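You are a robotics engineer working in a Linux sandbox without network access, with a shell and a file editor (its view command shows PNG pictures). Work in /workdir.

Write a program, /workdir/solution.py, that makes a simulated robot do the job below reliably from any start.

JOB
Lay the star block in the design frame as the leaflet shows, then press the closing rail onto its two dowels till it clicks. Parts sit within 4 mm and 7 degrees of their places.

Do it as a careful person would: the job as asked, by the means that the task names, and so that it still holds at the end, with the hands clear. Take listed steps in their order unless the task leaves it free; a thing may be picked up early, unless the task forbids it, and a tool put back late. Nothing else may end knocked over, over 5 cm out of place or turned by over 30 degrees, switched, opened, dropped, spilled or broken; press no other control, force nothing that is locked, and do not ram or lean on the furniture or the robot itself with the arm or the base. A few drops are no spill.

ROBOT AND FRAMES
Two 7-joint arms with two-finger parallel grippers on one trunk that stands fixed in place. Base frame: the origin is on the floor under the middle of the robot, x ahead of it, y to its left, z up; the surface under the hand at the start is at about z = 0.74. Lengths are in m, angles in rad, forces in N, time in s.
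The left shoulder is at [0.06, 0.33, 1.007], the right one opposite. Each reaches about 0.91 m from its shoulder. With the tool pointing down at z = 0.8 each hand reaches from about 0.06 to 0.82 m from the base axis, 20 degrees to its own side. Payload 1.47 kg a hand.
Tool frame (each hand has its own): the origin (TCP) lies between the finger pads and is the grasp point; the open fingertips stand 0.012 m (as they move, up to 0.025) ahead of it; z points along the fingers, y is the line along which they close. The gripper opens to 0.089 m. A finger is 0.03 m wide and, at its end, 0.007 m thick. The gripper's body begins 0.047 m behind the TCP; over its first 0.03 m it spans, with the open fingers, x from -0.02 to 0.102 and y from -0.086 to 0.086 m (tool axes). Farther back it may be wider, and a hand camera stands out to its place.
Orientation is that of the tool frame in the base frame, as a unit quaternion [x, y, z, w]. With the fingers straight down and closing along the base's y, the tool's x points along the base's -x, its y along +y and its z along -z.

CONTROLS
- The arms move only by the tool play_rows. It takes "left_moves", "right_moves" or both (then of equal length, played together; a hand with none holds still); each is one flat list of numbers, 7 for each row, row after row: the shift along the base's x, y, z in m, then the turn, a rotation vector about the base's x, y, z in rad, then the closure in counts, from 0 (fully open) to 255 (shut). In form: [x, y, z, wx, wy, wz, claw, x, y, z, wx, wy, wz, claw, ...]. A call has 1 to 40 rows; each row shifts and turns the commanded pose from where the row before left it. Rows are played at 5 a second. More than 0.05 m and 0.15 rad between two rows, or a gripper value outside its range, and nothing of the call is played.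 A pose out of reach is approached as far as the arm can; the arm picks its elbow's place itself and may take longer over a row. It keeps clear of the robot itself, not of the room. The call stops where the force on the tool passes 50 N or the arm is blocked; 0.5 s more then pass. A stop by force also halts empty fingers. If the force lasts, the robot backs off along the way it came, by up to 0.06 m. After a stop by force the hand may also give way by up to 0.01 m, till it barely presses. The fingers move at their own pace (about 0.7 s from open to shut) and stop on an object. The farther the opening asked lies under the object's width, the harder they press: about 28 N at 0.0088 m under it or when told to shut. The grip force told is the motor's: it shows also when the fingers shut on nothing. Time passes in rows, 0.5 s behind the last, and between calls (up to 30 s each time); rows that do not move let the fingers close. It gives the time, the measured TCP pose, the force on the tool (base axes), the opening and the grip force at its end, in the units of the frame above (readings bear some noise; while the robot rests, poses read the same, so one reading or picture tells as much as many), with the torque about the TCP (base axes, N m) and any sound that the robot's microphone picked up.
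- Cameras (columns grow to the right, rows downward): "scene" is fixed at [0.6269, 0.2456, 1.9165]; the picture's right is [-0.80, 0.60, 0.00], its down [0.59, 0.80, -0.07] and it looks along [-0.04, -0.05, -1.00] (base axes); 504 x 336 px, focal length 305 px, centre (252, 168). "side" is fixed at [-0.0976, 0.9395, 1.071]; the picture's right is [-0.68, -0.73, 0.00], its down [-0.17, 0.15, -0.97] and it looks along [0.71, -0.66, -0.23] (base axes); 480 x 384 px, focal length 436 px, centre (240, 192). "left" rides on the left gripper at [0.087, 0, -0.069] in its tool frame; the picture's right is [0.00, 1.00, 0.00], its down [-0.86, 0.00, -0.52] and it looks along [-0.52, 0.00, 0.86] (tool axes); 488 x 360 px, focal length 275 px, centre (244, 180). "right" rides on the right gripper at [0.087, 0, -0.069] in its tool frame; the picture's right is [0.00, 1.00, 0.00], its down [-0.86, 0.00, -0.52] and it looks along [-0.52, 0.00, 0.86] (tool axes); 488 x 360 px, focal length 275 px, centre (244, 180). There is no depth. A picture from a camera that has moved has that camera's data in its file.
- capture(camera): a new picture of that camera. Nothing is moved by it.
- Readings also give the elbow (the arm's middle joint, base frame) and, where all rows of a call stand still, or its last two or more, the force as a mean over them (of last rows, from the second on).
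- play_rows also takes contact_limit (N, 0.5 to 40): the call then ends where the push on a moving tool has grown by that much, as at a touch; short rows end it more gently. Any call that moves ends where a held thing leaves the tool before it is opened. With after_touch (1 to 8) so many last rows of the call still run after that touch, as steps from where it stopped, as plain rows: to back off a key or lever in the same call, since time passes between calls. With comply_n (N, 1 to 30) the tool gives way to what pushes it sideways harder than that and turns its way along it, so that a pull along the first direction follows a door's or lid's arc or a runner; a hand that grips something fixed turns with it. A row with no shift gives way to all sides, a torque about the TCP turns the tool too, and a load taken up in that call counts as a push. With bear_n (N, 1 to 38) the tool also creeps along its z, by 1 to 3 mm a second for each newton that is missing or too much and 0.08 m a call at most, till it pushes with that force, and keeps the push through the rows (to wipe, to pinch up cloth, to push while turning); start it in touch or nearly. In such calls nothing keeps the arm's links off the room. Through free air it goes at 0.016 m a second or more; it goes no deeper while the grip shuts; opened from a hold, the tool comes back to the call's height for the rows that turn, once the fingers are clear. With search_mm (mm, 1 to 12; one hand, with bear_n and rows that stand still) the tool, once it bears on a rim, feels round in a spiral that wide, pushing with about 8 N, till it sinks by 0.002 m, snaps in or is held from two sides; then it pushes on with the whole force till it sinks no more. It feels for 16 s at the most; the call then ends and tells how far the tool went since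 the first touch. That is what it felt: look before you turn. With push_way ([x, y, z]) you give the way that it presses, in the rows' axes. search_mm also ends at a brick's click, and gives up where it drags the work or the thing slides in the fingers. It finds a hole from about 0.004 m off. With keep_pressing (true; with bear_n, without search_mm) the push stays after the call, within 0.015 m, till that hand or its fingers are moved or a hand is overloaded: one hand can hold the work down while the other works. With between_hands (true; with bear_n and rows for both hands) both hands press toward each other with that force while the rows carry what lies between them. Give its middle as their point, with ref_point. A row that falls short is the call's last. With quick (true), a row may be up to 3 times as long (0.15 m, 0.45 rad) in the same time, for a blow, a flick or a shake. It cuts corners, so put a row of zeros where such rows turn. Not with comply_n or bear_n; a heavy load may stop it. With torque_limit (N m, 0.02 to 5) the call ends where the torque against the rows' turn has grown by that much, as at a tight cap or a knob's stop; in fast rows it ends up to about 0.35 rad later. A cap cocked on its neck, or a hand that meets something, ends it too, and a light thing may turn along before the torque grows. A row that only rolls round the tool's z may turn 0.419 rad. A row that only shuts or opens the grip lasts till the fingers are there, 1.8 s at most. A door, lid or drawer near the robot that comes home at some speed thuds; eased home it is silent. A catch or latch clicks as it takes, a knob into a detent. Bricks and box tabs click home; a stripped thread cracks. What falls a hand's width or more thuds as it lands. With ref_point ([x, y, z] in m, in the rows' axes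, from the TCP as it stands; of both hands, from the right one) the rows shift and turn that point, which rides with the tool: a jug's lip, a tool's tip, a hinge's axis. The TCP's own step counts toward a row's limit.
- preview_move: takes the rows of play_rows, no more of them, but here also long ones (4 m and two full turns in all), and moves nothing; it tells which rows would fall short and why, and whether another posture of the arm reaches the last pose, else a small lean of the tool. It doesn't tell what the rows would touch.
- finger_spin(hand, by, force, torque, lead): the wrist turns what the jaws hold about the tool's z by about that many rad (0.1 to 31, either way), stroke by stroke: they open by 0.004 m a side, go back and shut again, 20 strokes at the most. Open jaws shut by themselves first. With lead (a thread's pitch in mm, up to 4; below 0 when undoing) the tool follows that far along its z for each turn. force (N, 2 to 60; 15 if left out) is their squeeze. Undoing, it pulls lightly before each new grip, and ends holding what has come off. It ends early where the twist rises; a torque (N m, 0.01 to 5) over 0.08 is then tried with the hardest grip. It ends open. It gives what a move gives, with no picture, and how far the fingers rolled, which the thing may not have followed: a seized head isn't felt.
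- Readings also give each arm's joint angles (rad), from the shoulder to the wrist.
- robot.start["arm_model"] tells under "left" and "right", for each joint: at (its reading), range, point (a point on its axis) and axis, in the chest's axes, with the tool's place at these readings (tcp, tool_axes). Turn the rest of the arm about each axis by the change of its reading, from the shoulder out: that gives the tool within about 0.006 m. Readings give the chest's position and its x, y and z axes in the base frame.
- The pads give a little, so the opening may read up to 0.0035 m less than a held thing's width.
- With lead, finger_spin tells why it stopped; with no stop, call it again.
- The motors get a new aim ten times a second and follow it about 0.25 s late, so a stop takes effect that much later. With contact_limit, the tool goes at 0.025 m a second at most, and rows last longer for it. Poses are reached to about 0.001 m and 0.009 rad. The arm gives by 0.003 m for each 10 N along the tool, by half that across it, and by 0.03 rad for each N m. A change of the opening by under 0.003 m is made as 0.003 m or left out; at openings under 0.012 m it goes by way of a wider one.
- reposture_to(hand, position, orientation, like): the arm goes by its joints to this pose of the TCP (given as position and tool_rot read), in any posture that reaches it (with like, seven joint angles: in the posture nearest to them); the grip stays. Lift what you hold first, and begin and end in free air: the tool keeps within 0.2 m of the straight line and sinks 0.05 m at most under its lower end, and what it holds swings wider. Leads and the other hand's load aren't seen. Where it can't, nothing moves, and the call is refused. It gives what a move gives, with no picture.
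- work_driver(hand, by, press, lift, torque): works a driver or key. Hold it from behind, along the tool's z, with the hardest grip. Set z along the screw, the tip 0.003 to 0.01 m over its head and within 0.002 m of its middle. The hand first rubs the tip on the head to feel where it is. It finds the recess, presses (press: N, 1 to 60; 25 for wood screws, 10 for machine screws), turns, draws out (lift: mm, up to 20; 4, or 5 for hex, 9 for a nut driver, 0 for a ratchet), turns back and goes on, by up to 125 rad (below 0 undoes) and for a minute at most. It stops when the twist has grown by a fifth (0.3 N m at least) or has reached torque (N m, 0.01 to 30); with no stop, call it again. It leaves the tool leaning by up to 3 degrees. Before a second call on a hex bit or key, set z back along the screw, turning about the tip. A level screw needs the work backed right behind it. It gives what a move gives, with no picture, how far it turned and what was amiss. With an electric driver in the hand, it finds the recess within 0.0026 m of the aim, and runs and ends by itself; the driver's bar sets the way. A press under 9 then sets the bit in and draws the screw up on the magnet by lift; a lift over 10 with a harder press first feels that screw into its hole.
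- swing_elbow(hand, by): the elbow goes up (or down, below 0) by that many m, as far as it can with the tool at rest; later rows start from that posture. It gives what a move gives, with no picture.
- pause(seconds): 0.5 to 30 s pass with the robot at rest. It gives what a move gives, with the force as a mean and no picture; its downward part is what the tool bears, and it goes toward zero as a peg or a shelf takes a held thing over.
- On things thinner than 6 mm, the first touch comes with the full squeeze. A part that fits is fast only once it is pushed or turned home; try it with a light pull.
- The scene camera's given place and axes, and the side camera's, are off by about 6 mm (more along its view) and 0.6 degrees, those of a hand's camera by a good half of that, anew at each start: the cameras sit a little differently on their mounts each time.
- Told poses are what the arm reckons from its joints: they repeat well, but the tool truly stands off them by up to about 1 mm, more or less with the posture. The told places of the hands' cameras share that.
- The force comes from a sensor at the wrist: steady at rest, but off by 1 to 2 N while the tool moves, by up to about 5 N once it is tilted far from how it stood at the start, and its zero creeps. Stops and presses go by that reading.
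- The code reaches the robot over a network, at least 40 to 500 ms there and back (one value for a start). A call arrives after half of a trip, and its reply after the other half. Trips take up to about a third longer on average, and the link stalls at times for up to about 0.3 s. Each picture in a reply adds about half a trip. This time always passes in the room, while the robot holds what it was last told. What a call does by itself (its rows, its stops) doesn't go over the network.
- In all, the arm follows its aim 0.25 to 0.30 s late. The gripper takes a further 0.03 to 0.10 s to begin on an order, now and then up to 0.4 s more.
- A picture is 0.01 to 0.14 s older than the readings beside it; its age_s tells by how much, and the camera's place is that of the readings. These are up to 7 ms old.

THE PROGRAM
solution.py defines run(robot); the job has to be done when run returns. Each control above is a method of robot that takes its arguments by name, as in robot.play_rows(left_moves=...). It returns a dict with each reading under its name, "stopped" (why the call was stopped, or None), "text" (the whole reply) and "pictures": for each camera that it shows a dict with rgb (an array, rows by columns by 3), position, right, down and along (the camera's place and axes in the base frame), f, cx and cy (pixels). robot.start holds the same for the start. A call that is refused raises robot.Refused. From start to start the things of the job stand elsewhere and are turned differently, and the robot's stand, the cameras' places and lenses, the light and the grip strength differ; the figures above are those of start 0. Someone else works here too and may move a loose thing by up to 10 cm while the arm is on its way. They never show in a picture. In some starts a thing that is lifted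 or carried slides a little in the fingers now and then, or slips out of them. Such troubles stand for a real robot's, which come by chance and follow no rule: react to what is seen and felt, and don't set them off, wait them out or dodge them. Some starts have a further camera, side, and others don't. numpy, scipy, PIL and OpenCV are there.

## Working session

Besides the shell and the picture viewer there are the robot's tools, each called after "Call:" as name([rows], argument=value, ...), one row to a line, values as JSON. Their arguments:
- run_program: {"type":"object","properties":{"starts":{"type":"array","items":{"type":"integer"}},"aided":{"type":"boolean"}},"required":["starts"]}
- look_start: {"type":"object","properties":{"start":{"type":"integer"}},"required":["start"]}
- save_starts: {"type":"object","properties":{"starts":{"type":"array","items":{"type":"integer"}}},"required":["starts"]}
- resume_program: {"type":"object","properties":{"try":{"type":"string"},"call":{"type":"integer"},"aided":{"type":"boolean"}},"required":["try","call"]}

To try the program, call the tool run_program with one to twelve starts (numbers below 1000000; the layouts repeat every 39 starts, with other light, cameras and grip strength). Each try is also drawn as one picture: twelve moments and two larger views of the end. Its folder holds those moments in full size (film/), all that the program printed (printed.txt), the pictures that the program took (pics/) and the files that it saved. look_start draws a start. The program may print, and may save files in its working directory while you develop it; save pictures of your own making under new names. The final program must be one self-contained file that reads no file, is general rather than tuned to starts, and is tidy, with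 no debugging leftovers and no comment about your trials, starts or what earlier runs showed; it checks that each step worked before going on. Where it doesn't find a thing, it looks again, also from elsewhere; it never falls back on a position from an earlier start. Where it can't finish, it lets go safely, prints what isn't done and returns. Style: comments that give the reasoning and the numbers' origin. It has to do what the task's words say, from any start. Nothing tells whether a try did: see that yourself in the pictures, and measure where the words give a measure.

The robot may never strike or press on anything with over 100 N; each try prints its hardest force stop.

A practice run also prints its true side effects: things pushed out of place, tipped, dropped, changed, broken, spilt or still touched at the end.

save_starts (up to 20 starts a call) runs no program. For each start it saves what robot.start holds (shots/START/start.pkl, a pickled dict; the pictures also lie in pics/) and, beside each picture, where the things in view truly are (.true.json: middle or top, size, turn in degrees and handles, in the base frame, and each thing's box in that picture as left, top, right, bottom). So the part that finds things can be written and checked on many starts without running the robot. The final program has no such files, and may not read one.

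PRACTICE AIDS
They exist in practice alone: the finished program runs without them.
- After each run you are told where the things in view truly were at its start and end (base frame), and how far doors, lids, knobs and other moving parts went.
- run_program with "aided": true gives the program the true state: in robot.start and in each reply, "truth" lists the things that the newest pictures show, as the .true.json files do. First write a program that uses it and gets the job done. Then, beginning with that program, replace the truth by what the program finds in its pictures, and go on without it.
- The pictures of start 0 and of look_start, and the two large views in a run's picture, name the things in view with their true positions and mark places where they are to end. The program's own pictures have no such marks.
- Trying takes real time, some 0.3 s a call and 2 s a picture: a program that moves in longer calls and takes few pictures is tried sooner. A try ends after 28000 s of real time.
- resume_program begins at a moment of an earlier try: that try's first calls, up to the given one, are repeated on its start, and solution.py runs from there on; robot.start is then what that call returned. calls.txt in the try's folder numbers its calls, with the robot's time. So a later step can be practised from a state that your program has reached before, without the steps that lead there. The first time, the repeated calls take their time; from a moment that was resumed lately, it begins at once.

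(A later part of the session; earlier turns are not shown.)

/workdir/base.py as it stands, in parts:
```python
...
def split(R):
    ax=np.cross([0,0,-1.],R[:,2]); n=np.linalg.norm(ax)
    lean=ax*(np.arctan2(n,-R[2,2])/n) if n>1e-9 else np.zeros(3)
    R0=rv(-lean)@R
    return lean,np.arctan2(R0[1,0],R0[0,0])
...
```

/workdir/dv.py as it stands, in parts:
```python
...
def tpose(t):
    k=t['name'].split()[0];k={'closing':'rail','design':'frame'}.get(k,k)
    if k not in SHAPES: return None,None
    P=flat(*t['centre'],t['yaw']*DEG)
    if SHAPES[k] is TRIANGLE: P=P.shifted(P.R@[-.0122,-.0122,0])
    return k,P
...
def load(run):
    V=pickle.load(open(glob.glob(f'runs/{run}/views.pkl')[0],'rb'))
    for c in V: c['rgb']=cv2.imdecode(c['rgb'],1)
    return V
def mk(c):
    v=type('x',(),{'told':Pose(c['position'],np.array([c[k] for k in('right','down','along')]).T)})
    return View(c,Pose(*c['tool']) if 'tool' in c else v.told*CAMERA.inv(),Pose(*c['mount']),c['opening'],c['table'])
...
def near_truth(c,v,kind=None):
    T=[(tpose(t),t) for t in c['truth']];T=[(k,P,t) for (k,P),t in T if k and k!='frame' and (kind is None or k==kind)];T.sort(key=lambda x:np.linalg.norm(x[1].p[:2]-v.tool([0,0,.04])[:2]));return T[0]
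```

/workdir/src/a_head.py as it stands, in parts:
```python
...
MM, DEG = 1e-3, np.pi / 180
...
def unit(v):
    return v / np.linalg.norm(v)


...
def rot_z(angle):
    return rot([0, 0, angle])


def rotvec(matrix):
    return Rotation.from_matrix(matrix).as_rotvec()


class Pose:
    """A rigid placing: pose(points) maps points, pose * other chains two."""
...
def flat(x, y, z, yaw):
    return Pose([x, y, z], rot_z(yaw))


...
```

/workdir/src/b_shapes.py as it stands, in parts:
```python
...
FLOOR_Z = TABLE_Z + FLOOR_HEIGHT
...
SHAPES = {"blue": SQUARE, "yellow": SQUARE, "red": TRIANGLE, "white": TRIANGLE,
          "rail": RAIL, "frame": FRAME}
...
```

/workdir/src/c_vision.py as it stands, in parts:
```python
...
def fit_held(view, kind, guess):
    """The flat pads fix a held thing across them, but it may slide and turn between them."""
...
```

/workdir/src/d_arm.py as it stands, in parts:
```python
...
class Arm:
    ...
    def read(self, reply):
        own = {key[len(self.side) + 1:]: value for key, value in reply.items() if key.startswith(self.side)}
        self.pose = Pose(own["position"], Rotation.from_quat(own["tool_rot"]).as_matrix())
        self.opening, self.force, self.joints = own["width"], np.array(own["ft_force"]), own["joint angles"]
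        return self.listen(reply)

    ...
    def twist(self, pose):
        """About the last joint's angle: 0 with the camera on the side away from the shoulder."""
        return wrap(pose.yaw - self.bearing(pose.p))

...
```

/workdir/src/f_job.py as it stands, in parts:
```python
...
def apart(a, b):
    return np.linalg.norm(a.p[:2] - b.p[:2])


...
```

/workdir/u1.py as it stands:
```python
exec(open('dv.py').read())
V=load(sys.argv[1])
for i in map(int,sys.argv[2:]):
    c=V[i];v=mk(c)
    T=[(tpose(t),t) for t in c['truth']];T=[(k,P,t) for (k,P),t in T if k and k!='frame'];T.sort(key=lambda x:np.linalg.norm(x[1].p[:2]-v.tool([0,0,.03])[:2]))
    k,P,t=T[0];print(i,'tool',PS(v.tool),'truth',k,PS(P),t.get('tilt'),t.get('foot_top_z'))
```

Call:
run_program(starts=[0,1,8,12], aided=true)

```text
start 0: the program ran to its end; ended at 792 s after 423 calls; force stops 0; side effects: none; picture: runs/013_start0/film.png
truly, at the start (base frame, m): design frame middle [0.597, 0.209, 0.755], turned -92.0 degrees; yellow square patch middle [0.639, 0.514, 0.759], turned -86.0 degrees; blue square patch middle [0.453, 0.424, 0.751], turned -15.0 degrees; red triangle patch middle [0.428, 0.02, 0.752], turned 134.0 degrees; white triangle patch middle [0.558, -0.087, 0.759], turned -94.0 degrees; blue square patch middle [0.639, 0.612, 0.759], turned 90.0 degrees; red triangle patch middle [0.641, -0.091, 0.759], turned 2.0 degrees; white triangle patch middle [0.484, -0.231, 0.751], turned 126.0 degrees; blue square patch middle [0.347, 0.484, 0.751], turned 122.0 degrees; red triangle patch middle [0.639, -0.171, 0.759], turned -93.0 degrees; white triangle patch middle [0.645, -0.006, 0.759], turned 177.0 degrees; blue square patch middle [0.661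, 0.411, 0.759], turned 43.0 degrees; red triangle patch middle [0.769, -0.17, 0.76], turned -153.0 degrees; white triangle patch middle [0.746, -0.018, 0.759], turned 139.0 degrees; closing rail middle [0.84, 0.54, 0.748], turned 111.0 degrees; star block triangle parts board middle [0.642, -0.09, 0.744], turned -91.0 degrees
truly, at the end (base frame, m): design frame middle [0.597, 0.21, 0.755], turned -92.0 degrees; yellow square patch middle [0.599, 0.209, 0.771], turned -92.0 degrees; blue square patch middle [0.538, 0.276, 0.771], turned -2.0 degrees; red triangle patch middle [0.602, 0.272, 0.771], turned 88.0 degrees; white triangle patch middle [0.534, 0.211, 0.771], turned -2.0 degrees; blue square patch middle [0.663, 0.272, 0.771], turned 88.0 degrees; red triangle patch middle [0.66, 0.206, 0.771], turned -2.0 degrees; white triangle patch middle [0.662, 0.209, 0.771], turned 178.0 degrees; blue square patch middle [0.533, 0.148, 0.771], turned 179.0 degrees; red triangle patch middle [0.594, 0.147, 0.771], turned -92.0 degrees; white triangle patch middle [0.599, 0.275, 0.771], turned -92.0 degrees; blue square patch middle [0.659, 0.143, 0.77], turned -2.0 degrees; red triangle patch middle [0.536, 0.214, 0.771], turned 178.0 degrees; white triangle patch middle [0.598, 0.144, 0.771], turned 88.0 degrees; closing rail middle [0.492, 0.214, 0.767], turned 88.0 degrees; star block square parts board middle [0.62, 0.505, 0.744], turned -86.0 degrees
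Looking again: the fingers missed the rail part.
Looking again: the fingers missed the rail part.
Looking again: the fingers missed the rail part.
Looking again: no rail part is to be seen within reach.
Looking again: stopped in row 3 (left hand): the held thing left the tool; the commanded pose is now the measured one.
Looking again: no rail part is to be seen within reach.
Done: the star block is laid and the rail has clicked home.
t 792.1 views 149

start 1: the program ran to its end; ended at 488 s after 306 calls; force stops 0; side effects: none; picture: runs/013_start1/film.png
truly, at the start (base frame, m): design frame middle [0.572, 0.166, 0.755], turned -91.0 degrees; yellow square patch middle [0.586, 0.463, 0.759], turned -88.0 degrees; blue square patch middle [0.338, 0.187, 0.751], turned 124.0 degrees; red triangle patch middle [0.373, 0.069, 0.752], turned 171.0 degrees; white triangle patch middle [0.503, -0.111, 0.759], turned -93.0 degrees; blue square patch middle [0.539, 0.361, 0.759], turned -171.0 degrees; red triangle patch middle [0.586, -0.114, 0.759], turned 3.0 degrees; white triangle patch middle [0.298, -0.103, 0.752], turned -123.0 degrees; blue square patch middle [0.613, 0.644, 0.751], turned 101.0 degrees; red triangle patch middle [0.644, -0.23, 0.759], turned -14.0 degrees; white triangle patch middle [0.589, -0.028, 0.759], turned 178.0 degrees; blue square patch middle [0.708, 0.352, 0.759], turned 77.0 degrees; red triangle patch middle [0.782, -0.096, 0.752], turned -106.0 degrees; white triangle patch middle [0.669, -0.028, 0.759], turned -87.0 degrees; closing rail middle [0.74, 0.496, 0.754], turned -133.0 degrees; star block triangle parts board middle [0.587, -0.113, 0.744], turned -90.0 degrees
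truly, at the end (base frame, m): design frame middle [0.572, 0.164, 0.755], turned -90.0 degrees; yellow square patch middle [0.573, 0.164, 0.771], turned -90.0 degrees; blue square patch middle [0.509, 0.101, 0.771], turned 89.0 degrees; red triangle patch middle [0.573, 0.227, 0.771], turned 90.0 degrees; white triangle patch middle [0.571, 0.23, 0.771], turned -90.0 degrees; blue square patch middle [0.635, 0.228, 0.771], turned 180.0 degrees; red triangle patch middle [0.634, 0.163, 0.771], turned 0.0 degrees; white triangle patch middle [0.574, 0.099, 0.771], turned 89.0 degrees; blue square patch middle [0.635, 0.1, 0.77], turned 90.0 degrees; red triangle patch middle [0.571, 0.101, 0.771], turned -91.0 degrees; white triangle patch middle [0.636, 0.165, 0.771], turned 180.0 degrees; blue square patch middle [0.51, 0.229, 0.771], turned 90.0 degrees; red triangle patch middle [0.511, 0.167, 0.771], turned 179.0 degrees; white triangle patch middle [0.508, 0.163, 0.771], turned -1.0 degrees; closing rail middle [0.466, 0.165, 0.767], turned 90.0 degrees; star block square parts board middle [0.586, 0.463, 0.744], turned -91.0 degrees
Looking again: the white part has moved.
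Done: the star block is laid and the rail has clicked home.
t 487.5 views 105

start 8: the program ran to its end; ended at 1020 s after 579 calls; force stops 0; side effects: none; picture: runs/013_start8/film.png
truly, at the start (base frame, m): design frame middle [0.576, 0.121, 0.755], turned -92.0 degrees; yellow square patch middle [0.586, 0.405, 0.759], turned -87.0 degrees; blue square patch middle [0.503, 0.488, 0.759], turned -93.0 degrees; red triangle patch middle [0.355, 0.021, 0.752], turned -53.0 degrees; white triangle patch middle [0.521, -0.073, 0.759], turned 10.0 degrees; blue square patch middle [0.588, 0.309, 0.759], turned -18.0 degrees; red triangle patch middle [0.599, -0.182, 0.759], turned 2.0 degrees; white triangle patch middle [0.39, -0.361, 0.752], turned -106.0 degrees; blue square patch middle [0.586, 0.525, 0.759], turned -180.0 degrees; red triangle patch middle [0.697, -0.307, 0.759], turned -138.0 degrees; white triangle patch middle [0.603, -0.096, 0.759], turned 177.0 degrees; blue square patch middle [0.369, 0.385, 0.751], turned 142.0 degrees; red triangle patch middle [0.685, -0.183, 0.759], turned 87.0 degrees; white triangle patch middle [0.683, -0.097, 0.759], turned -88.0 degrees; closing rail middle [0.723, 0.432, 0.754], turned -82.0 degrees; doll quilt middle [0.591, -0.432, 0.759], its own corners [[0.567, -0.474, 0.741], [0.502, -0.421, 0.741], [0.723, -0.432, 0.741], [0.675, -0.547, 0.741]], 26% lying open
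truly, at the end (base frame, m): design frame middle [0.576, 0.121, 0.755], turned -92.0 degrees; yellow square patch middle [0.578, 0.121, 0.771], turned -92.0 degrees; blue square patch middle [0.638, 0.055, 0.77], turned 178.0 degrees; red triangle patch middle [0.639, 0.117, 0.771], turned -2.0 degrees; white triangle patch middle [0.642, 0.119, 0.771], turned 178.0 degrees; blue square patch middle [0.642, 0.182, 0.77], turned -2.0 degrees; red triangle patch middle [0.515, 0.125, 0.771], turned 178.0 degrees; white triangle patch middle [0.514, 0.121, 0.771], turned -2.0 degrees; blue square patch middle [0.516, 0.187, 0.771], turned 88.0 degrees; red triangle patch middle [0.574, 0.058, 0.771], turned -93.0 degrees; white triangle patch middle [0.576, 0.055, 0.771], turned 88.0 degrees; blue square patch middle [0.512, 0.059, 0.77], turned 88.0 degrees; red triangle patch middle [0.581, 0.184, 0.771], turned 88.0 degrees; white triangle patch middle [0.579, 0.186, 0.771], turned -92.0 degrees; closing rail middle [0.471, 0.125, 0.767], turned -92.0 degrees; doll quilt middle [0.591, -0.432, 0.759], its own corners [[0.567, -0.474, 0.741], [0.502, -0.421, 0.741], [0.723, -0.432, 0.741], [0.675, -0.547, 0.741]], 26% lying open
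Looking again: the white part has moved.
Looking again: stopped in row 6 (left hand): the held thing left the tool; the commanded pose is now the measured one.
Looking again: the fingers missed the rail part.
Looking again: the rail part has moved.
Looking again: the fingers missed the rail part.
Looking again: the fingers missed the rail part.
Looking again: the rail part has moved.
Looking again: the rail part has moved.
Looking again: the fingers missed the rail part.
Looking again: the fingers missed the rail part.
Looking again: the fingers missed the rail part.
Looking again: no rail part is to be seen within reach.
Looking again: the rail part has moved.
Looking again: no rail part is to be seen within reach.
Looking again: the fingers missed the rail part.
Looking again: the rail part has moved.
Looking again: the rail part has moved.
Looking again: the rail part has moved.
Looking again: the rail part has moved.
Looking again: the rail part has moved.
Looking again: the rail part has moved.
Looking again: the rail part has moved.
Looking again: the fingers missed the rail part.
Looking again: the fingers missed the rail part.
Looking again: the fingers met something on their way to the rail part.
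Done: the star block is laid and the rail has clicked home.
t 1020.3 views 215

start 12: the program ran to its end; ended at 591 s after 341 calls; force stops 0; side effects: none; picture: runs/013_start12/film.png
truly, at the start (base frame, m): design frame middle [0.652, 0.057, 0.755], turned -87.0 degrees; yellow square patch middle [0.652, 0.345, 0.759], turned -87.0 degrees; blue square patch middle [0.396, 0.434, 0.751], turned -37.0 degrees; red triangle patch middle [0.563, -0.154, 0.759], turned -82.0 degrees; white triangle patch middle [0.453, -0.059, 0.752], turned -144.0 degrees; blue square patch middle [0.452, 0.135, 0.751], turned -57.0 degrees; red triangle patch middle [0.655, -0.23, 0.759], turned 9.0 degrees; white triangle patch middle [0.383, -0.348, 0.752], turned 148.0 degrees; blue square patch middle [0.517, 0.423, 0.759], turned -93.0 degrees; red triangle patch middle [0.663, -0.31, 0.759], turned -86.0 degrees; white triangle patch middle [0.648, -0.145, 0.759], turned -176.0 degrees; blue square patch middle [0.652, 0.262, 0.759], turned -92.0 degrees; red triangle patch middle [0.906, -0.222, 0.752], turned 141.0 degrees; white triangle patch middle [0.358, -0.186, 0.752], turned 82.0 degrees; closing rail middle [0.713, 0.436, 0.756], turned -164.0 degrees; doll quilt middle [0.641, -0.482, 0.759], its own corners [[0.617, -0.525, 0.741], [0.552, -0.471, 0.741], [0.772, -0.483, 0.741], [0.724, -0.597, 0.741]], 26% lying open
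truly, at the end (base frame, m): design frame middle [0.649, 0.057, 0.755], turned -88.0 degrees; yellow square patch middle [0.65, 0.057, 0.77], turned -88.0 degrees; blue square patch middle [0.588, -0.008, 0.77], turned -177.0 degrees; red triangle patch middle [0.711, 0.059, 0.771], turned 2.0 degrees; white triangle patch middle [0.646, 0.122, 0.771], turned -88.0 degrees; blue square patch middle [0.714, -0.004, 0.77], turned -88.0 degrees; red triangle patch middle [0.648, 0.12, 0.771], turned 92.0 degrees; white triangle patch middle [0.585, 0.053, 0.771], turned 2.0 degrees; blue square patch middle [0.585, 0.119, 0.771], turned -88.0 degrees; red triangle patch middle [0.652, -0.005, 0.771], turned -88.0 degrees; white triangle patch middle [0.653, -0.008, 0.771], turned 92.0 degrees; blue square patch middle [0.71, 0.124, 0.77], turned -88.0 degrees; red triangle patch middle [0.588, 0.057, 0.771], turned -178.0 degrees; white triangle patch middle [0.714, 0.062, 0.771], turned -178.0 degrees; closing rail middle [0.543, 0.053, 0.767], turned 92.0 degrees; doll quilt middle [0.641, -0.482, 0.759], its own corners [[0.617, -0.525, 0.741], [0.552, -0.471, 0.741], [0.772, -0.483, 0.741], [0.724, -0.597, 0.741]], 26% lying open
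Looking again: the red part has moved.
Looking again: the right hand fell short of its aim.
Done: the star block is laid and the rail has clicked home.
t 590.7 views 111
```

```bash
cd /workdir && cat > lg.sh <<'E'
#!/bin/bash
# lg.sh run from to : compact log
awk -v a=$2 -v b=$3 '$1>=a && $1<=b' runs/$1/log.txt | grep -v "CHECK\|fit blue\|fit red\|fit white\|fit yel\|fit frame\|find_things \[[bwy]\|find_things \[red\|park" | sed 's/ out 0.00 col 0.00 mark 0.00//; s/  */ /g; s/ err \[[^]]*\] [0-9.]*//; s/ share [0-9.]* n [0-9]*//g' | cut -c1-${4:-130} | awk '/ look /{printf "[%s]",$3;next}{print}'
E
chmod +x lg.sh; grep "LAY 13" runs/013_start0/log.txt runs/013_start8/log.txt | head -12 | cut -c1-70; ./lg.sh 013_start0 440 700 | grep -v "move \|FREE\|INSPECT"
```

```text
runs/013_start0/log.txt: 468.8 LAY 13 rail loose r
runs/013_start0/log.txt: 542.1 LAY 13 rail loose r
runs/013_start0/log.txt: 565.6 LAY 13 rail loose r
runs/013_start0/log.txt: 587.9 LAY 13 rail loose 
runs/013_start0/log.txt: 639.1 LAY 13 rail loose r
runs/013_start0/log.txt: 660.6 LAY 13 rail loose 
runs/013_start0/log.txt: 715.4 LAY 13 rail loose r
runs/013_start0/log.txt: 743.1 LAY 13 rail loose r
runs/013_start8/log.txt: 473.1 LAY 13 rail loose r
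runs/013_start8/log.txt: 490.9 LAY 13 rail loose r
runs/013_start8/log.txt: 507.3 LAY 13 rail loose r
runs/013_start8/log.txt: 524.6 LAY 13 rail loose r
[92] 440.1 fit_held white [514.4 201.8 771.4] y-1.6 t0.6 sup 0.80 out 0.96 col 0.95 mark 0.98
[93] 441.8 fit_held white [515.5 202.1 773.6] y-1.1 t0.3 sup 0.80 out 0.96 col 0.95 mark 0.94
 445.2 feel TOUCH [0.6 0.3 3. ] F [-0.2 0.3 1.5] w 13.9
 447.5 feel free [-0.8 -0.3 -0.1] F [-0.6 0.4 0.4] w 13.9
 448.8 feel free [-0.1 0.3 -0.1] F [-0.7 0.6 0.4] w 13.9
 448.8 slid [-0.2 0.4 0.3]
 456.9 joints right [ 0.6 -0.2 -0.5 -0. -0.3 0.1 0.3]
[95] 460.0 joints right [ 0.6 -0.2 -0.5 -0. -0.3 0.1 0.3]
[96] 463.7 joints right [ 0.6 -0.2 -0.5 -0. -0.3 0.1 0.3]
[97] 468.8 LAY 13 rail loose r
 468.8 joints right [ 0.6 -0.2 -0.5 -0. -0.3 0.1 0.3]
[98] 474.1 find_things [rail [838.4 541.6 741.8] y110.6 t0.5 sup 0.92 out 1.00 col 1.00 mark 1.00]
 474.1 PICK rail left cost 9.0 pitch 45 twist -44>-50 slant 38 [838.4 541.6 741.8] y110.6 t0.5 to [410. 50. 740.] y88.4 t0.0
[99] 476.3 fit_loose rail [838.5 541.4 741.7] y110.6 t0.4 sup 0.95 out 1.00 col 1.00 mark 1.00
 479.7 feel free [0.2 1. 0.6] F [0.2 1.2 0.4] w 60.4
 485.7 press F [1.6 0.5 8.6] [847.3 509.4 783.2]
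 485.7 SETBACK the fingers missed the rail part
[100] 490.8 find_things [rail [837.1 541.9 743.3] y118.8 t0.4 sup 0.96 out 1.00 col 1.00 mark 1.00]
 490.8 joints right [ 0.6 -0.2 -0.5 -0. -0.3 0.1 0.3]
[101] 494.3 joints right [ 0.6 -0.2 -0.5 -0. -0.3 0.1 0.3]
[102] 498.1 joints right [ 0.6 -0.2 -0.5 -0. -0.3 0.1 0.3]
[103] 503.2 LAY 10 blue loose rb
[104] 514.0 PICK blue right cost 0.0 pitch 5 twist 13>13 slant 0 [531.2 148.9 762.2] y-1.5 t0.2 to [532. 148.7 760.1] y-1.6 t0.0
[105] 516.5 fit_loose blue [530.9 149.1 761.4] y-1.3 t0.3 sup 0.90 out 0.98 col 0.93 mark 1.00
 520.1 feel free [ 0.1 -0.6 0.6] F [-0.3 0.5 0.7] w 29.5
[106] 522.8 fit_held blue [529.7 149.1 791.7] y-1.5 t0.8 sup 0.86 out 0.81 col 0.92 mark 0.94
[107] 524.4 fit_held blue [529.5 149. 793.3] y-1.8 t0.2 sup 0.87 out 0.79 col 0.92 mark 0.99
[108] 526.0 fit_held blue [529.2 149.4 772.5] y-1.7 t0.5 sup 0.88 out 0.82 col 0.92 mark 0.95
 529.4 feel TOUCH [0.1 0.5 3.4] F [-0.2 0.5 1. ] w 13.9
 531.3 feel free [-0.5 -0.1 -0.6] F [-0.2 0.6 0.4] w 13.9
 531.3 slid [-0.5 -0.1 0.3]
 539.0 joints right [ 0.7 -0.2 -0.5 -0. -0.3 0.1 0.3]
[110] 542.1 LAY 13 rail loose r
 542.1 joints right [ 0.7 -0.2 -0.5 -0. -0.3 0.1 0.3]
[111] 548.3 find_things [rail [837.1 542.4 741.5] y118.4 t1.1 sup 0.90 out 1.00 col 1.00 mark 1.00]
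 548.3 PICK rail left cost 8.9 pitch 45 twist -36>-50 slant 38 [837.1 542.4 741.5] y118.4 t1.1 to [410. 50. 740.] y88.4 t0.0
[112] 550.7 fit_loose rail [837.3 542.2 742.1] y118.7 t0.7 sup 0.98 out 1.00 col 1.00 mark 1.00
 554.3 feel free [ 0.1 -0.3 -0.9] F [0. 0.8 0.5] w 60.7
 556.0 press F [-1.6 1.4 9.2] [849.7 513. 783.1]
 556.0 SETBACK the fingers missed the rail part
[113] 562.0 find_things [rail [838.1 535.9 740.1] y123.3 t1.4 sup 0.98 out 1.00 col 1.00 mark 1.00]
 562.0 joints right [ 0.7 -0.2 -0.5 -0. -0.3 0.1 0.3]
[114] 565.6 LAY 13 rail loose r
 565.6 joints right [ 0.7 -0.2 -0.5 -0. -0.3 0.1 0.3]
[115] 571.8 find_things [rail [836.1 537.8 742.6] y123.1 t0.7 sup 0.96 out 1.00 col 1.00 mark 1.00]
 571.8 PICK rail left cost 9.8 pitch 45 twist -42>-48 slant 26 [836.1 537.8 742.6] y123.1 t0.7 to [410. 50. 740.] y88.4 t0.0
[116] 574.1 fit_loose rail [836.7 538.1 742.7] y123.0 t0.3 sup 0.98 out 1.00 col 1.00 mark 1.00
 577.5 feel free [-0.3 1.2 0.9] F [0. 1.3 0.5] w 49.9
 579.3 press F [-1.2 0. 8.8] [865.5 489.7 783.2]
 579.3 SETBACK the fingers missed the rail part
 584.4 joints right [ 0.7 -0.2 -0.5 -0. -0.3 0.1 0.3]
[118] 587.9 LAY 13 rail loose 
 587.9 SETBACK no rail part is to be seen within reach
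 587.9 joints right [ 0.7 -0.2 -0.5 -0. -0.3 0.1 0.3]
[119] 593.0 joints right [ 0.7 -0.2 -0.5 -0. -0.3 0.1 0.3]
[120] 596.0 joints right [ 0.7 -0.2 -0.5 -0. -0.3 0.1 0.3]
[123] 607.4 find_frame frame [596.9 208.8 760.2] y-2.1 t0.4 sup 0.81
 607.4 find_frame frame [596.2 207.9 757.2] y-2.3 t0.3 sup 0.71
 607.4 find_frame frame [593.3 210.7 757.4] y-1.5 t0.4 sup 0.57
 607.4 find_things [rail [838.4 541.6 741. ] y125.0 t0.9 sup 0.92 out 0.96 col 1.00 mark 1.00]
 607.4 SURVEY frame [597.3 210.5 760.1] y-1.6 t0.0 leaflet [816.8 187.4 741.1] y1.4 t0.0 r
 635.9 joints right [ 0.7 -0.2 -0.5 -0. -0.3 0.1 0.3]
[124] 639.1 LAY 13 rail loose r
 639.1 joints right [ 0.7 -0.2 -0.5 -0. -0.3 0.1 0.3]
[125] 645.2 find_things [rail [837.6 543.8 742.7] y124.7 t0.1 sup 0.95 out 1.00 col 1.00 mark 1.00]
 645.2 PICK rail left cost 11.0 pitch 45 twist -42>-46 slant 26 [837.6 543.8 742.7] y124.7 t0.1 to [410. 0. 740.] y88.4 t0.0
[126] 647.5 fit_loose rail [838.1 543.7 742.6] y124.7 t0.0 sup 0.98 out 1.00 col 1.00 mark 1.00
 651.0 feel free [-0.1 0.2 0.2] F [0.1 1. 0.3] w 50.8
 653.9 STOP stopped in row 3 (left hand): the held thing left the tool; the commanded pose is now the measured one [853. 516. 816.
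 653.9 SETBACK stopped in row 3 (left hand): the held thing left the tool; the commanded pose is now the measured one
 656.9 joints right [ 0.7 -0.2 -0.5 -0. -0.3 0.1 0.3]
[128] 660.6 LAY 13 rail loose 
 660.6 SETBACK no rail part is to be seen within reach
 660.6 joints right [ 0.7 -0.2 -0.5 -0. -0.3 0.1 0.3]
[129] 665.5 joints right [ 0.7 -0.2 -0.5 -0. -0.3 0.1 0.3]
[130] 668.5 joints right [ 0.7 -0.2 -0.5 -0. -0.3 0.1 0.3]
[133] 680.1 find_frame frame [597.7 209. 759.3] y-2.1 t0.2 sup 0.88
 680.1 find_frame frame [595.9 207.5 758.6] y-2.3 t0.5 sup 0.66 out 0.00 col 0.13 mark 0.00
 680.1 find_frame frame [595.6 208.7 757.8] y-1.9 t0.4 sup 0.64 out 0.00 col 0.02 mark 0.00
 680.1 find_things [rail [831.5 532.7 743. ] y124.2 t1.8 sup 0.90 out 0.96 col 1.00 mark 0.90]
 680.1 SURVEY frame [597.3 210.5 760.1] y-1.6 t0.0 leaflet [816.8 187.4 741.1] y1.4 t0.0 r
```

```bash
cd /workdir && ./lg.sh 013_start8 473 640 | grep -v "move \|FREE\|INSPECT\|joints" | head -48; python3 u1.py 013_start8 $(grep -A3 "PICK rail" runs/013_start8/log.txt | grep look | awk '{print $3}' | head -6)
```

```text
[106] 473.1 LAY 13 rail loose r
[107] 478.5 find_things [rail [724.4 431.8 756. ] y97.9 t3.2 sup 0.70 out 0.89 col 1.00 mark 1.00]
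 478.5 PICK rail left cost 1.0 pitch 0 twist -88>-61 slant 0 [724.4 431.8 756. ] y97.9 t3.2 to [471.3 124.8 759.4] y87.8 t0.0
[108] 480.3 fit_loose rail [724. 432.5 757.8] y98.0 t1.1 sup 0.91 out 0.87 col 1.00 mark 1.00
 483.7 feel free [0.5 0.2 0.2] F [0.3 0.1 0.3] w 36.0
 485.1 SETBACK the fingers missed the rail part
[109] 487.9 find_things [rail [725.3 434.2 741. ] y98.0 t3.6 sup 0.96 out 0.62 col 0.99 mark 1.00]
[110] 490.9 LAY 13 rail loose r
[111] 497.5 find_things [rail [724.5 434.6 747.3] y98.2 t3.2 sup 0.63 out 0.77 col 1.00 mark 1.00]
 497.5 PICK rail left cost 1.1 pitch 0 twist 84>-59 slant 0 [724.5 434.6 747.3] y98.2 t3.2 to [471.3 124.8 759.4] y-92.2 t0.0
[112] 499.4 fit_loose rail [723.4 435.7 754.4] y97.9 t1.8 sup 0.90 out 0.87 col 1.00 mark 1.00
 499.4 SETBACK the rail part has moved
[113] 502.6 find_things [rail [725.5 433.1 740. ] y97.9 t0.0 sup 0.92 out 0.66 col 1.00 mark 1.00]
[114] 507.3 LAY 13 rail loose r
[115] 512.1 find_things [rail [724.8 428.6 755.6] y97.7 t2.3 sup 0.67 out 0.87 col 1.00 mark 1.00]
 512.1 PICK rail left cost 1.3 pitch 0 twist -85>106 slant 0 [724.8 428.6 755.6] y97.7 t2.3 to [471.3 124.8 759.4] y-92.2 t0.0
[116] 513.8 fit_loose rail [724.4 430.1 758.2] y97.9 t1.6 sup 0.85 out 0.88 col 1.00 mark 1.00
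 517.1 feel free [ 0.5 -0.4 -0.1] F [0.4 0. 0.4] w 35.5
 518.5 SETBACK the fingers missed the rail part
[117] 521.3 find_things [rail [725.2 434.4 741.3] y98.0 t2.9 sup 0.87 out 0.61 col 0.99 mark 1.00]
[118] 524.6 LAY 13 rail loose r
[119] 531.4 find_things [rail [724.3 435. 751.4] y98.2 t5.6 sup 0.68 out 0.77 col 1.00 mark 1.00]
 531.4 PICK rail left cost 1.6 pitch 0 twist 86>110 slant 0 [724.3 435. 751.4] y98.2 t5.6 to [471.3 124.8 759.4] y87.8 t0.0
[120] 533.3 fit_loose rail [723.9 433.3 754.7] y97.9 t2.6 sup 0.89 out 0.89 col 1.00 mark 1.00
 536.4 feel free [ 0.1 -0.4 -0.1] F [0.2 0. 0.3] w 35.5
 537.8 SETBACK the fingers missed the rail part
[121] 540.4 find_things [rail [725.4 434.2 751.6] y97.8 t5.2 sup 0.55 out 0.89 col 1.00 mark 1.00]
[122] 545.1 LAY 13 rail loose r
[123] 552.2 find_things [rail [725.3 434.6 740. ] y97.4 t0.9 sup 0.97 out 0.59 col 1.00 mark 1.00]
 552.2 PICK rail left cost 2.0 pitch 15 twist 81>-57 slant 0 [725.3 434.6 740. ] y97.4 t0.9 to [471.3 124.8 759.4] y-92.2 t0.0
[124] 554.1 fit_loose rail [724.1 436.1 752.4] y97.5 t2.6 sup 0.84 out 0.89 col 1.00 mark 1.00
 554.1 SETBACK the rail part has moved
[125] 556.9 find_things [rail [726.1 433.2 740. ] y97.4 t0.1 sup 0.92 out 0.60 col 1.00 mark 1.00]
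[126] 561.5 LAY 13 rail loose r
[127] 567.4 find_things [rail [726.8 432.6 740. ] y97.4 t0.6 sup 0.96 out 0.54 col 1.00 mark 1.00]
 567.4 PICK rail left cost 2.2 pitch 15 twist -84>104 slant 0 [726.8 432.6 740. ] y97.4 t0.6 to [471.3 124.8 759.4] y-92.2 t0.0
[128] 569.4 fit_loose rail [726. 430.4 750.3] y97.2 t2.6 sup 0.66 out 0.73 col 1.00 mark 1.00
 569.4 SETBACK the rail part has moved
[129] 572.4 find_things [rail [726.9 434.3 740.6] y97.5 t3.8 sup 0.87 out 0.71 col 1.00 mark 1.00]
[130] 575.5 LAY 13 rail loose r
[131] 580.7 find_things [rail [725.3 430.6 755. ] y97.4 t2.9 sup 0.68 out 0.87 col 1.00 mark 1.00]
 580.7 PICK rail left cost 2.4 pitch 0 twist -88>-61 slant 0 [725.3 430.6 755. ] y97.4 t2.9 to [471.3 124.8 759.4] y87.8 t0.0
[132] 582.4 fit_loose rail [725.1 432.5 754.5] y97.3 t2.8 sup 0.67 out 0.87 col 1.00 mark 0.90
 585.8 feel free [ 0.3 -0.3 -0.4] F [0.5 0.1 0.3] w 36.0
 587.2 SETBACK the fingers missed the rail part
[133] 589.8 find_things [rail [726.3 433.7 741.2] y97.5 t3.4 sup 0.95 out 0.58 col 1.00 mark 1.00]
[134] 592.8 LAY 13 rail loose r
[135] 598.0 find_things [rail [725.9 428.5 754.9] y97.3 t2.1 sup 0.68 out 0.87 col 1.00 mark 1.00]
108 tool [729.6 395.6 821.3] y-82.0 t3.5 truth rail [723. 432. 754.] y-82.0 t0.0 14 [0.74, 0.769]
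112 tool [715.1 495.4 813.4] y98.3 t3.4 truth rail [723. 432. 754.] y-82.0 t0.0 14 [0.74, 0.769]
116 tool [733.6 366.7 821.4] y-82.2 t2.1 truth rail [723. 432. 754.] y-82.0 t0.0 14 [0.74, 0.769]
120 tool [719.9 468.1 817.9] y98.2 t5.4 truth rail [723. 432. 754.] y-82.0 t0.0 14 [0.74, 0.769]
124 tool [715.1 513.2 805.8] y97.1 t16.0 truth rail [724. 433. 754.] y-82.0 t0.0 14 [0.74, 0.768]
128 tool [736.8 352.3 804.2] y-82.6 t14.1 truth rail [724. 433. 754.] y-82.0 t0.0 14 [0.74, 0.768]
```

```bash
cd /workdir && for r in 013_start1 013_start8 013_start12; do grep -B5 "SETBACK the \(white\|red\) part has moved\|SETBACK the right hand\|held thing" runs/$r/log.txt | grep -v "find_things\|joints" | sed 's/  */ /g' | cut -c1-150; done; for r in 0 1 8 12; do grep "CHECK.*False" runs/013_start$r/log.txt | awk '{printf "%s:%s ",$1,$3}'; echo; done
```

```text
 127.0 PICK white left cost 0.1 pitch 15 twist 46>29 slant 0 [598.7 -15.9 749.8] y177.9 t1.2 to [650.1 178.5 759.9] y179.2 t0.0
 129.1 move left [590.4 -18.6 816.5] y12.8 t14.0 err [ 0.2 0.1 -0.1] 0.1 w 29.7
 129.1 look 26 left
 129.1 fit_loose white [576.3 2.8 750.9] y163.2 t44.4 sup 0.14 out 0.07 col 0.00 mark 0.00 share 0.42 n 66
 129.1 SETBACK the white part has moved
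 130.7 PICK white left cost 0.2 pitch 15 twist 48>31 slant 0 [615.9 -85. 748.5] y176.6 t1.0 to [654.1 130.8 759.4] y177.8 t0.0
 133.5 move left [607.4 -86.7 815.2] y11.6 t14.0 err [0.1 0.4 0.4] 0.3 w 29.6
 133.5 look 26 left
 133.5 fit_loose white [615. -98.7 748.6] y172.5 t18.6 sup 0.17 out 0.16 col 0.17 mark 0.00 share 0.87 n 69
 133.5 SETBACK the white part has moved
--
 333.9 fit_loose blue [587.1 525.1 747.9] y-0.2 t0.3 sup 0.92 out 0.94 col 0.94 mark 0.97 share 0.86 n 93
 337.2 feel free [-0.3 0.5 0.3] F [0.3 0.3 0.2] w 29.6
 339.9 move left [586.2 525.8 829. ] y0.1 t5.0 err [-0.2 -0.5 0.2] 0.2 w 14.1
 339.9 look 76 left
 339.9 fit_held blue [586.8 525.7 792.7] y-0.1 t0.9 sup 0.78 out 0.84 col 0.94 mark 0.23 share 0.52 n 81
 341.7 STOP stopped in row 6 (left hand): the held thing left the tool; the commanded pose is now the measured one [537.5 300.5 828.7]
 341.7 SETBACK stopped in row 6 (left hand): the held thing left the tool; the commanded pose is now the measured one
 207.2 PICK red right cost 0.2 pitch 15 twist -59>-3 slant 0 [ 644.3 -244.6 751.4] y9.0 t0.2 to [660.8 108.3 759.4] y92.9 t0.0
 209.4 move right [ 638.3 -236.8 817.9] y-51.0 t15.0 err [-0.5 -0.1 -1. ] 0.2 w 28.8
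 209.4 look 39 right
 209.4 fit_loose red [ 649.7 -258.9 753.4] y148.9 t21.3 sup 0.05 out 0.01 col 0.09 mark 0.00 share 1.00 n 107
 209.4 SETBACK the red part has moved
--
 451.8 feel free [ 0.4 -0.2 0.6] F [-1.5 0.6 -1. ] w 29.5
 454.4 move right [ 399.8 -341.3 832.1] y-107.2 t25.2 err [-0.3 0.1 -0.3] 0.5 w 13.9
 454.4 look 92 right
 454.4 fit_held white [ 398.8 -344.9 790.7] y147.6 t1.7 sup 0.71 out 1.00 col 0.95 mark 1.00 share 0.40 n 35
 461.6 SETBACK the right hand fell short of its aim
460.0:10 463.7:10 494.3:10 498.1:10 503.2:10 777.8:13 

986.5:13 
```

```bash
cd /workdir && grep -B1 "CHECK 10 False\|CHECK 13 False" runs/013_start0/log.txt runs/013_start8/log.txt -h | grep fit | sed 's/  */ /g'; grep "CHECK 10 True" runs/013_start0/log.txt | head -3; grep -B9 -m1 "CHECK 10 True" runs/013_start0/log.txt | sed 's/  */ /g' | cut -c1-120; echo; awk '$1>=445 && $1<=490' runs/013_start12/log.txt | grep -v "find_things\|CHECK\|fit " | sed 's/  */ /g' | cut -c1-150; grep -h " slid" runs/013*/log.txt | awk '{$1="";printf "%s",$0}' | sed 's/slid//g' | cut -c1-900
```

```text
 460.0 fit blue [529.8 147.2 759.5] y-2.2 t0.1 sup 0.95 out 0.95 col 0.97 mark 1.00 share 1.00 n 81
 463.7 fit blue [529.6 146.9 759.2] y-2.1 t0.5 sup 0.96 out 0.93 col 0.97 mark 1.00 share 1.00 n 79
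 494.3 fit blue [529.8 147.2 759.6] y-2.2 t0.4 sup 0.94 out 0.96 col 0.97 mark 1.00 share 1.00 n 75
 498.1 fit blue [529.9 146.9 758.8] y-2.1 t0.4 sup 0.95 out 0.90 col 0.97 mark 1.00 share 1.00 n 79
 503.2 fit blue [529.9 147.3 760.1] y-2.0 t0.4 sup 0.94 out 0.97 col 0.96 mark 1.00 share 1.00 n 97
 777.8 fit rail [491.1 212.8 759. ] y87.8 t0.2 sup 0.87 out 0.71 col 1.00 mark 0.60 share 1.00 n 70
 986.5 fit rail [470.9 127.5 758.7] y87.5 t0.9 sup 0.93 out 0.59 col 1.00 mark 0.90 share 1.00 n 75
 393.4   CHECK 10 True [-0.8 -0.5  0. ] y-0.0 t0.0
 468.8   CHECK 10 True [-1.1 -0.5  0. ] y0.1 t0.0
 534.2   CHECK 10 True [ 0.8 -0.7  0. ] y0.8 t0.0
 386.1 feel TOUCH [ 1. -0.4 4.9] F [0.3 0.3 0.3] w 13.9
 388.0 feel free [-0.7 0.1 -0.4] F [-0.2 0.3 -0.2] w 13.9
 389.3 feel free [0.7 0.3 0.1] F [0.1 0.1 0.2] w 13.9
 390.6 feel free [-0.7 -0.1 0. ] F [-0.1 0.2 0. ] w 13.9
 390.6 slid [-0.1 0.7 2.1]
 393.4 move left [507. 154.8 885.4] y-17.2 t15.3 err [ 0.1 -0. 0.2] 0.0 w 20.8
 393.4 look 81 left
 393.4 fit frame [597. 208.9 759.4] y-2.1 t0.1 sup 0.79 out 0.00 col 0.00 mark 0.00 share 0.12 n 159
 393.4 fit blue [530.3 147.1 760.3] y-2.1 t0.2 sup 0.93 out 0.97 col 0.95 mark 1.00 share 1.00 n 95
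 393.4 CHECK 10 True [-0.8 -0.5 0. ] y-0.0 t0.0

 446.6 move right [ 412.1 -306.4 868.4] y-107.5 t27.2 err [ 0.5 -0.3 0.7] 0.1 w 29.5
 446.6 look 90 right
 446.6 PICK white right cost 0.5 pitch 25 twist -106>72 slant 0 [ 398.2 -344.9 743.4] y147.9 t1.4 to [574.2 40.3 759.4] y2.9 t0.0
 448.4 move right [ 401.9 -328.1 808.9] y-107.4 t25.6 err [0.1 0.3 0. ] 0.2 w 29.5
 448.4 look 91 right
 448.4 fit_loose white [ 398.5 -345.1 742.4] y147.9 t0.9 sup 0.94 out 1.00 col 0.99 mark 1.00 share 0.90 n 62
 451.8 feel free [ 0.4 -0.2 0.6] F [-1.5 0.6 -1. ] w 29.5
 454.4 move right [ 399.8 -341.3 832.1] y-107.2 t25.2 err [-0.3 0.1 -0.3] 0.5 w 13.9
 454.4 look 92 right
 454.4 fit_held white [ 398.8 -344.9 790.7] y147.6 t1.7 sup 0.71 out 1.00 col 0.95 mark 1.00 share 0.40 n 35
 454.4 joints left [ 0.4 -0. -0.3 0. -0.1 0. 0.1]
 461.6 SETBACK the right hand fell short of its aim
 461.6 FREE
 462.9 move right [539.4 -29.8 834.4] y69.4 t24.2 err [0. 0. 0.] 0.0 w 13.9
 462.9 joints left [ 0.4 -0. -0.3 0. -0.1 0. 0.1]
 468.4 move right [ 399.2 -343.3 834.2] y-106.8 t23.1 err [-0.7 -0.6 -0. ] 0.3 w 13.9
 472.9 feel TOUCH [-0.5 -0.6 1.6] F [-1.1 0.9 -1.1] w 13.9
 475.7 move right [ 409.1 -310.9 865.2] y-107.2 t22.7 err [ 0.2 -0.5 -0.2] 0.2 w 20.9
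 475.7 look 93 right
 475.7 park right
 478.7 move right [ 330. -560. 1050.] y-40.4 t0.0 err [-0.7 0.7 0.5] 0.5 w 20.9
 484.1 INSPECT
 487.7 move left [619.4 71.5 923.6] y-24.8 t20.0 err [ 0.2 -1.2 -0.2] 0.2 w 88.3
 487.7 look 94 left
 487.7 LAY 12 white loose rw
 487.7 park left
  [0.6 0.1 0.9]  [-0.1 0. 0.6]  [0.7 0.3 1.2]  [-0.6 -0.4 2.2]  [-0.3 -0.1 0.7]  [-0.1 0.3 1.8]  [ 0.3 -0.3 3.5]  [-0.4 -0.1 1.2]  [-0. -0.4 0.9]  [ 0.3 -0.1 1.6]  [-0.1 0.7 2.1]  [ 0.3 -0.3 1.8]  [-0.2 0.4 0.3]  [-0.5 -0.1 0.3]  [-0.1 0.5 0.7]  [-0.1 0. 1.2]  [0.4 0.4 1.8]  [0.2 0.5 2.2]  [0.4 0.1 0.7]  [ 0.1 -0.2 1.6]  [0.2 0.5 1.1]  [0.7 0.6 0.8]  [-0.1 0.1 0.2]  [-0.1 0. 1.1]  [-0.2 -0.1 1.8]  [ 0. -0.3 1.7]  [ 0.1 -0.3 0.7]  [0.2 0.4 1.4]  [-0.6 0.1 2.2]  [-0.5 -0.4 1.1]  [-0.5 0.3 2.3]  [ 0.4 -0.1 3.1]  [-0. -0.2 1.9]  [-0.1 0.5 0.9]  [-0.4 0.4 -0. ]  [-0.1 -0. 1.2]  [0.4 0.4 0.7]  [-0.2 -0.4 1.8]  [-0.1 -0. 1.6]  [-0.1 -0.2 2.1]  [-0.2 0.2 0.5]  [-0.1 0.1 1.6]  [0.2 0.5 2.8]  [-0.1 -0.2 1.3]  [ 0.5 -0.1 1.1]  [-0.3 0.5 1.9]  [ 0.1 -0.4 0.6]  [0.3 0.4 0.7]  [-0.2 -0.1 1.2]  [-0.4 0.3 1.5]  [0.2 0. 2.4]  [ 0.2 -0.6 0.6]  [0.5 0.5 2.4]
```

```bash
cd /workdir && cat > ev.py <<'E'
# first CHECK after each placement, and last CHECK of each step
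import sys,re,numpy as np
for run in sys.argv[1:]:
    first={};last={}
    for l in open(f'runs/{run}/log.txt'):
        m=re.search(r'CHECK (\d+) True \[([^\]]*)\] y(\S+)',l)
        if m:
            v=np.r_[np.array(m[2].split(),float)[:2],float(m[3])];first.setdefault(int(m[1]),v);last[int(m[1])]=v
    for n,D in(('first',first),('last ',last)): print(run,n,' '.join('%d:%.1f,%.1f'%(k,*v[:2])+(',y%.0f'%v[2] if abs(v[2])>1.5 else '') for k,v in sorted(D.items())))
E
python3 ev.py 013_start0 013_start1 013_start8 013_start12
```

```text
013_start0 first 0:0.7,0.1 1:-0.4,-0.8 2:0.2,0.5 3:-1.3,-0.2 4:0.3,-0.6 5:-0.4,0.4 6:0.8,-0.3 7:0.4,-0.0 8:1.3,-0.2 9:0.8,0.5 10:-0.8,-0.5 11:-0.5,-0.3 12:1.1,0.4 13:-0.6,0.4
013_start0 last  0:0.1,0.5 1:-0.1,-1.0 2:0.3,0.1 3:0.9,-0.3 4:-0.2,-0.7 5:-0.8,0.1 6:-0.7,-1.1 7:0.6,-0.0 8:1.1,-0.4 9:1.1,0.8 10:1.0,-0.8 11:0.6,-0.1 12:0.8,0.0 13:-0.1,0.3
013_start1 first 0:0.1,0.7 1:-0.6,-0.7 2:0.8,0.5 3:-0.1,0.5 4:1.3,0.1 5:-1.0,0.7 6:0.7,-0.5 7:1.1,1.0 8:0.6,-0.4 9:0.4,0.1 10:0.7,-0.5 11:-1.1,0.1 12:0.7,-0.1 13:-0.4,0.2
013_start1 last  0:-0.1,0.8 1:0.6,-0.4 2:-0.1,-0.1 3:0.9,0.8 4:1.5,0.6 5:-1.3,0.9 6:-0.8,-1.3 7:1.1,1.5 8:1.2,-0.1 9:0.9,0.5 10:0.8,-0.7 11:-1.4,-0.8 12:1.4,-0.3 13:0.1,0.1
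013_start8 first 0:-0.4,0.5 1:0.3,0.0 2:-0.2,0.8 3:-0.2,0.0 4:1.2,-0.8 5:-0.6,0.7 6:-0.5,-1.0 7:0.7,0.7 8:0.9,-0.2 9:0.1,1.0 10:0.6,-0.6 11:-1.1,-0.4 12:1.6,-0.3 13:-0.1,0.2
013_start8 last  0:0.3,0.0 1:0.1,-0.3 2:-0.5,0.6 3:1.5,-0.0 4:1.2,-1.1 5:-0.2,1.0 6:-0.9,-1.1 7:0.8,1.3 8:1.3,-0.3 9:0.4,0.7 10:1.3,-1.2 11:-1.3,0.1 12:2.3,-0.8 13:-0.1,-0.0
013_start12 first 0:-0.4,0.6 1:-0.7,-0.3 2:-1.2,-0.6 3:-1.0,0.2 4:0.8,-0.8 5:-0.5,-0.3 6:-0.5,1.3 7:0.3,1.0 8:0.1,0.0 9:1.2,0.9 10:-0.7,0.7 11:-1.9,-0.1 12:0.5,0.2 13:-0.0,-0.5
013_start12 last  0:-0.5,0.5 1:-1.4,-0.2 2:-0.3,-0.6 3:-0.8,0.0 4:1.4,-0.5 5:-0.3,0.5 6:-1.4,0.7 7:0.9,1.3 8:0.3,-0.1 9:1.5,0.7 10:-0.2,0.4 11:-1.5,-0.1 12:0.5,-0.0 13:0.5,0.8
```

```bash
cd /workdir && cat > u15.py <<'E'
exec(open('dv.py').read())
import re
def calib(run):
    M=[l for l in open(f'runs/{run}/log.txt') if 'MOUNT' in l];cal={}
    for side,l in(('right',M[1]),('left',M[3])):
        m=re.search(r'\] \[([^\]]*)\] y(\S+)',l);cal[side]=flat(*np.array(m[1].split(),float)*MM,float(m[2])*DEG)
    return cal
H={}
for run in sys.argv[1:]:
  cal=calib(run)
  for i,c in enumerate(load(run)):
    if not(c['load'] and c['opening']>.01 and c['truth']): continue
    v=mk(c);F=[tpose(t)[1] for t in c['truth'] if 'frame' in t['name']]
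    if not F or apart(v.tool,F[0])>.13: continue
    try: k,P,t=near_truth(c,v,c['load'])
    except IndexError: continue
    f=fit_held(v,k,v.tool*Pose(*c['held']));low=f.pose(np.concatenate([p.corners for p in SHAPES[k].prisms]))[:,2].min()
    bias=cal[c['side']].p-np.r_[F[0].p[:2],FLOOR_Z]
    d=(f.pose.p-P.p-bias)*1e3;ahead=unit(v.tool.R[:,0]*[1,1,0])
    H.setdefault((k,c['side']),[]).append([d@ahead*1,np.cross(ahead,d)[2],(low-t['foot_top_z'][0]-bias[2])*1e3,f.pose.tilt/DEG,t['tilt'],f.score,f.colour])
for k,A in sorted(H.items()): A=np.array(A);print(k,len(A),'ahead,side,low,tilt,truetilt mean',A.mean(0)[:5].round(1),'sd',A.std(0)[:5].round(1),'min',A[:,5:].min(0).round(2))
E
python3 u15.py 013_start0 013_start1 & python3 u15.py 013_start8 013_start12 > /tmp/b.txt; wait; cat /tmp/b.txt
```

```text
('blue', 'left') 14 ahead,side,low,tilt,truetilt mean [0.4 0.3 1.1 0.6 0.4] sd [0.5 0.6 0.4 0.3 0.5] min [1.61 0.9 ]
('blue', 'right') 5 ahead,side,low,tilt,truetilt mean [ 0.  -0.1  0.5  0.5  0.4] sd [0.8 0.5 0.6 0.3 0.5] min [1.66 0.9 ]
('rail', 'left') 6 ahead,side,low,tilt,truetilt mean [0.2 0.4 1.6 0.3 1.3] sd [1.2 0.4 0.7 0.2 1.2] min [1.74 1.  ]
('red', 'left') 9 ahead,side,low,tilt,truetilt mean [0.  0.7 1.4 1.  0.8] sd [0.8 0.7 0.3 1.8 1.9] min [1.53 0.99]
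('red', 'right') 8 ahead,side,low,tilt,truetilt mean [ 0.2 -0.8  1.4  0.7  0.6] sd [0.9 0.6 0.6 0.5 0.5] min [1.59 0.98]
('white', 'left') 15 ahead,side,low,tilt,truetilt mean [-0.1  0.1  1.9  0.5  0.7] sd [0.6 0.6 1.3 0.1 0.6] min [1.69 0.9 ]
('white', 'right') 5 ahead,side,low,tilt,truetilt mean [ 0.8 -0.3  0.4  0.8  1.4] sd [0.5 0.7 1.1 1.  1.4] min [1.67 0.87]
('yellow', 'left') 5 ahead,side,low,tilt,truetilt mean [0.7 0.5 0.8 0.3 0.2] sd [0.5 0.4 0.4 0.1 0.4] min [1.72 0.87]
('blue', 'left') 13 ahead,side,low,tilt,truetilt mean [ 0.5 -0.   1.3  0.4  0.5] sd [0.6 0.4 0.3 0.2 0.5] min [1.58 0.93]
('blue', 'right') 5 ahead,side,low,tilt,truetilt mean [ 0.6 -0.4  0.9  0.7  0.8] sd [0.3 0.5 0.4 0.2 0.4] min [1.62 0.93]
('rail', 'left') 5 ahead,side,low,tilt,truetilt mean [0.2 0.6 0.8 0.3 0.2] sd [0.7 0.3 1.4 0.1 0.4] min [1.72 1.  ]
('red', 'left') 6 ahead,side,low,tilt,truetilt mean [0.3 0.3 0.9 1.9 2.3] sd [1.  0.3 1.3 1.4 1.8] min [1.61 0.99]
('red', 'right') 12 ahead,side,low,tilt,truetilt mean [ 0.1 -0.2  1.3  0.5  0.6] sd [0.8 0.7 0.6 0.2 0.5] min [1.59 0.99]
('white', 'left') 8 ahead,side,low,tilt,truetilt mean [ 0.5 -0.2  1.5  0.6  0.8] sd [0.8 0.9 1.  0.4 0.7] min [1.68 0.95]
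('white', 'right') 9 ahead,side,low,tilt,truetilt mean [0.8 0.  0.9 0.9 0.8] sd [1.1 0.5 0.7 0.3 0.6] min [1.61 0.96]
('yellow', 'left') 4 ahead,side,low,tilt,truetilt mean [0.1 0.  0.8 0.2 0. ] sd [0.5 0.6 0.6 0.  0. ] min [1.75 0.87]
```

```bash
cd /workdir && grep " 4\(5[4-9]\|6[0-2]\)\.[0-9] s" runs/013_start12/calls.txt | tr '\n' ';'; cp solution.py /tmp/sol_013.py; cat src/a_head.py src/b_shapes.py src/c_vision.py src/d_arm.py > solution.py && cat >> solution.py <<'E'

def run(robot):
    robot.start.setdefault("arm_model", {s: {"point": [[0.06, 0.33 * k, 0]]} for s, k in (("left", 1), ("right", -1))})
    r = robot.pause(seconds=0.5)
    for k, v in r.items(): robot.start.setdefault(k, v)
    a = Arm(robot, "right"); a.closure = 255
    print(a.joints, r["right_elbow"], a.pose.p, a.pose.yaw / DEG, a.twist(a.pose) / DEG)
    goal = Pose([.572, .037, .834], rot_z(np.radians(108) - a.pose.yaw) @ a.pose.R)
    way = a.way(a.pose, goal)
    rows = [float(x) for p, q in zip(way, way[1:]) for x in (*(q.p - p.p), *rotvec(q.R @ p.R.T), 255)]
    print(robot.preview_move(right_moves=rows)["text"])
    r = robot.play_rows(right_moves=rows)
    print([l for l in r["text"].splitlines() if not l.startswith(("left", "chest"))])
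E
```

```text
268 454.4 s play_rows;269 454.5 s capture;270 460.0 s play_rows;271 460.8 s play_rows;272 461.6 s play_rows;273 462.9 s play_rows;
```

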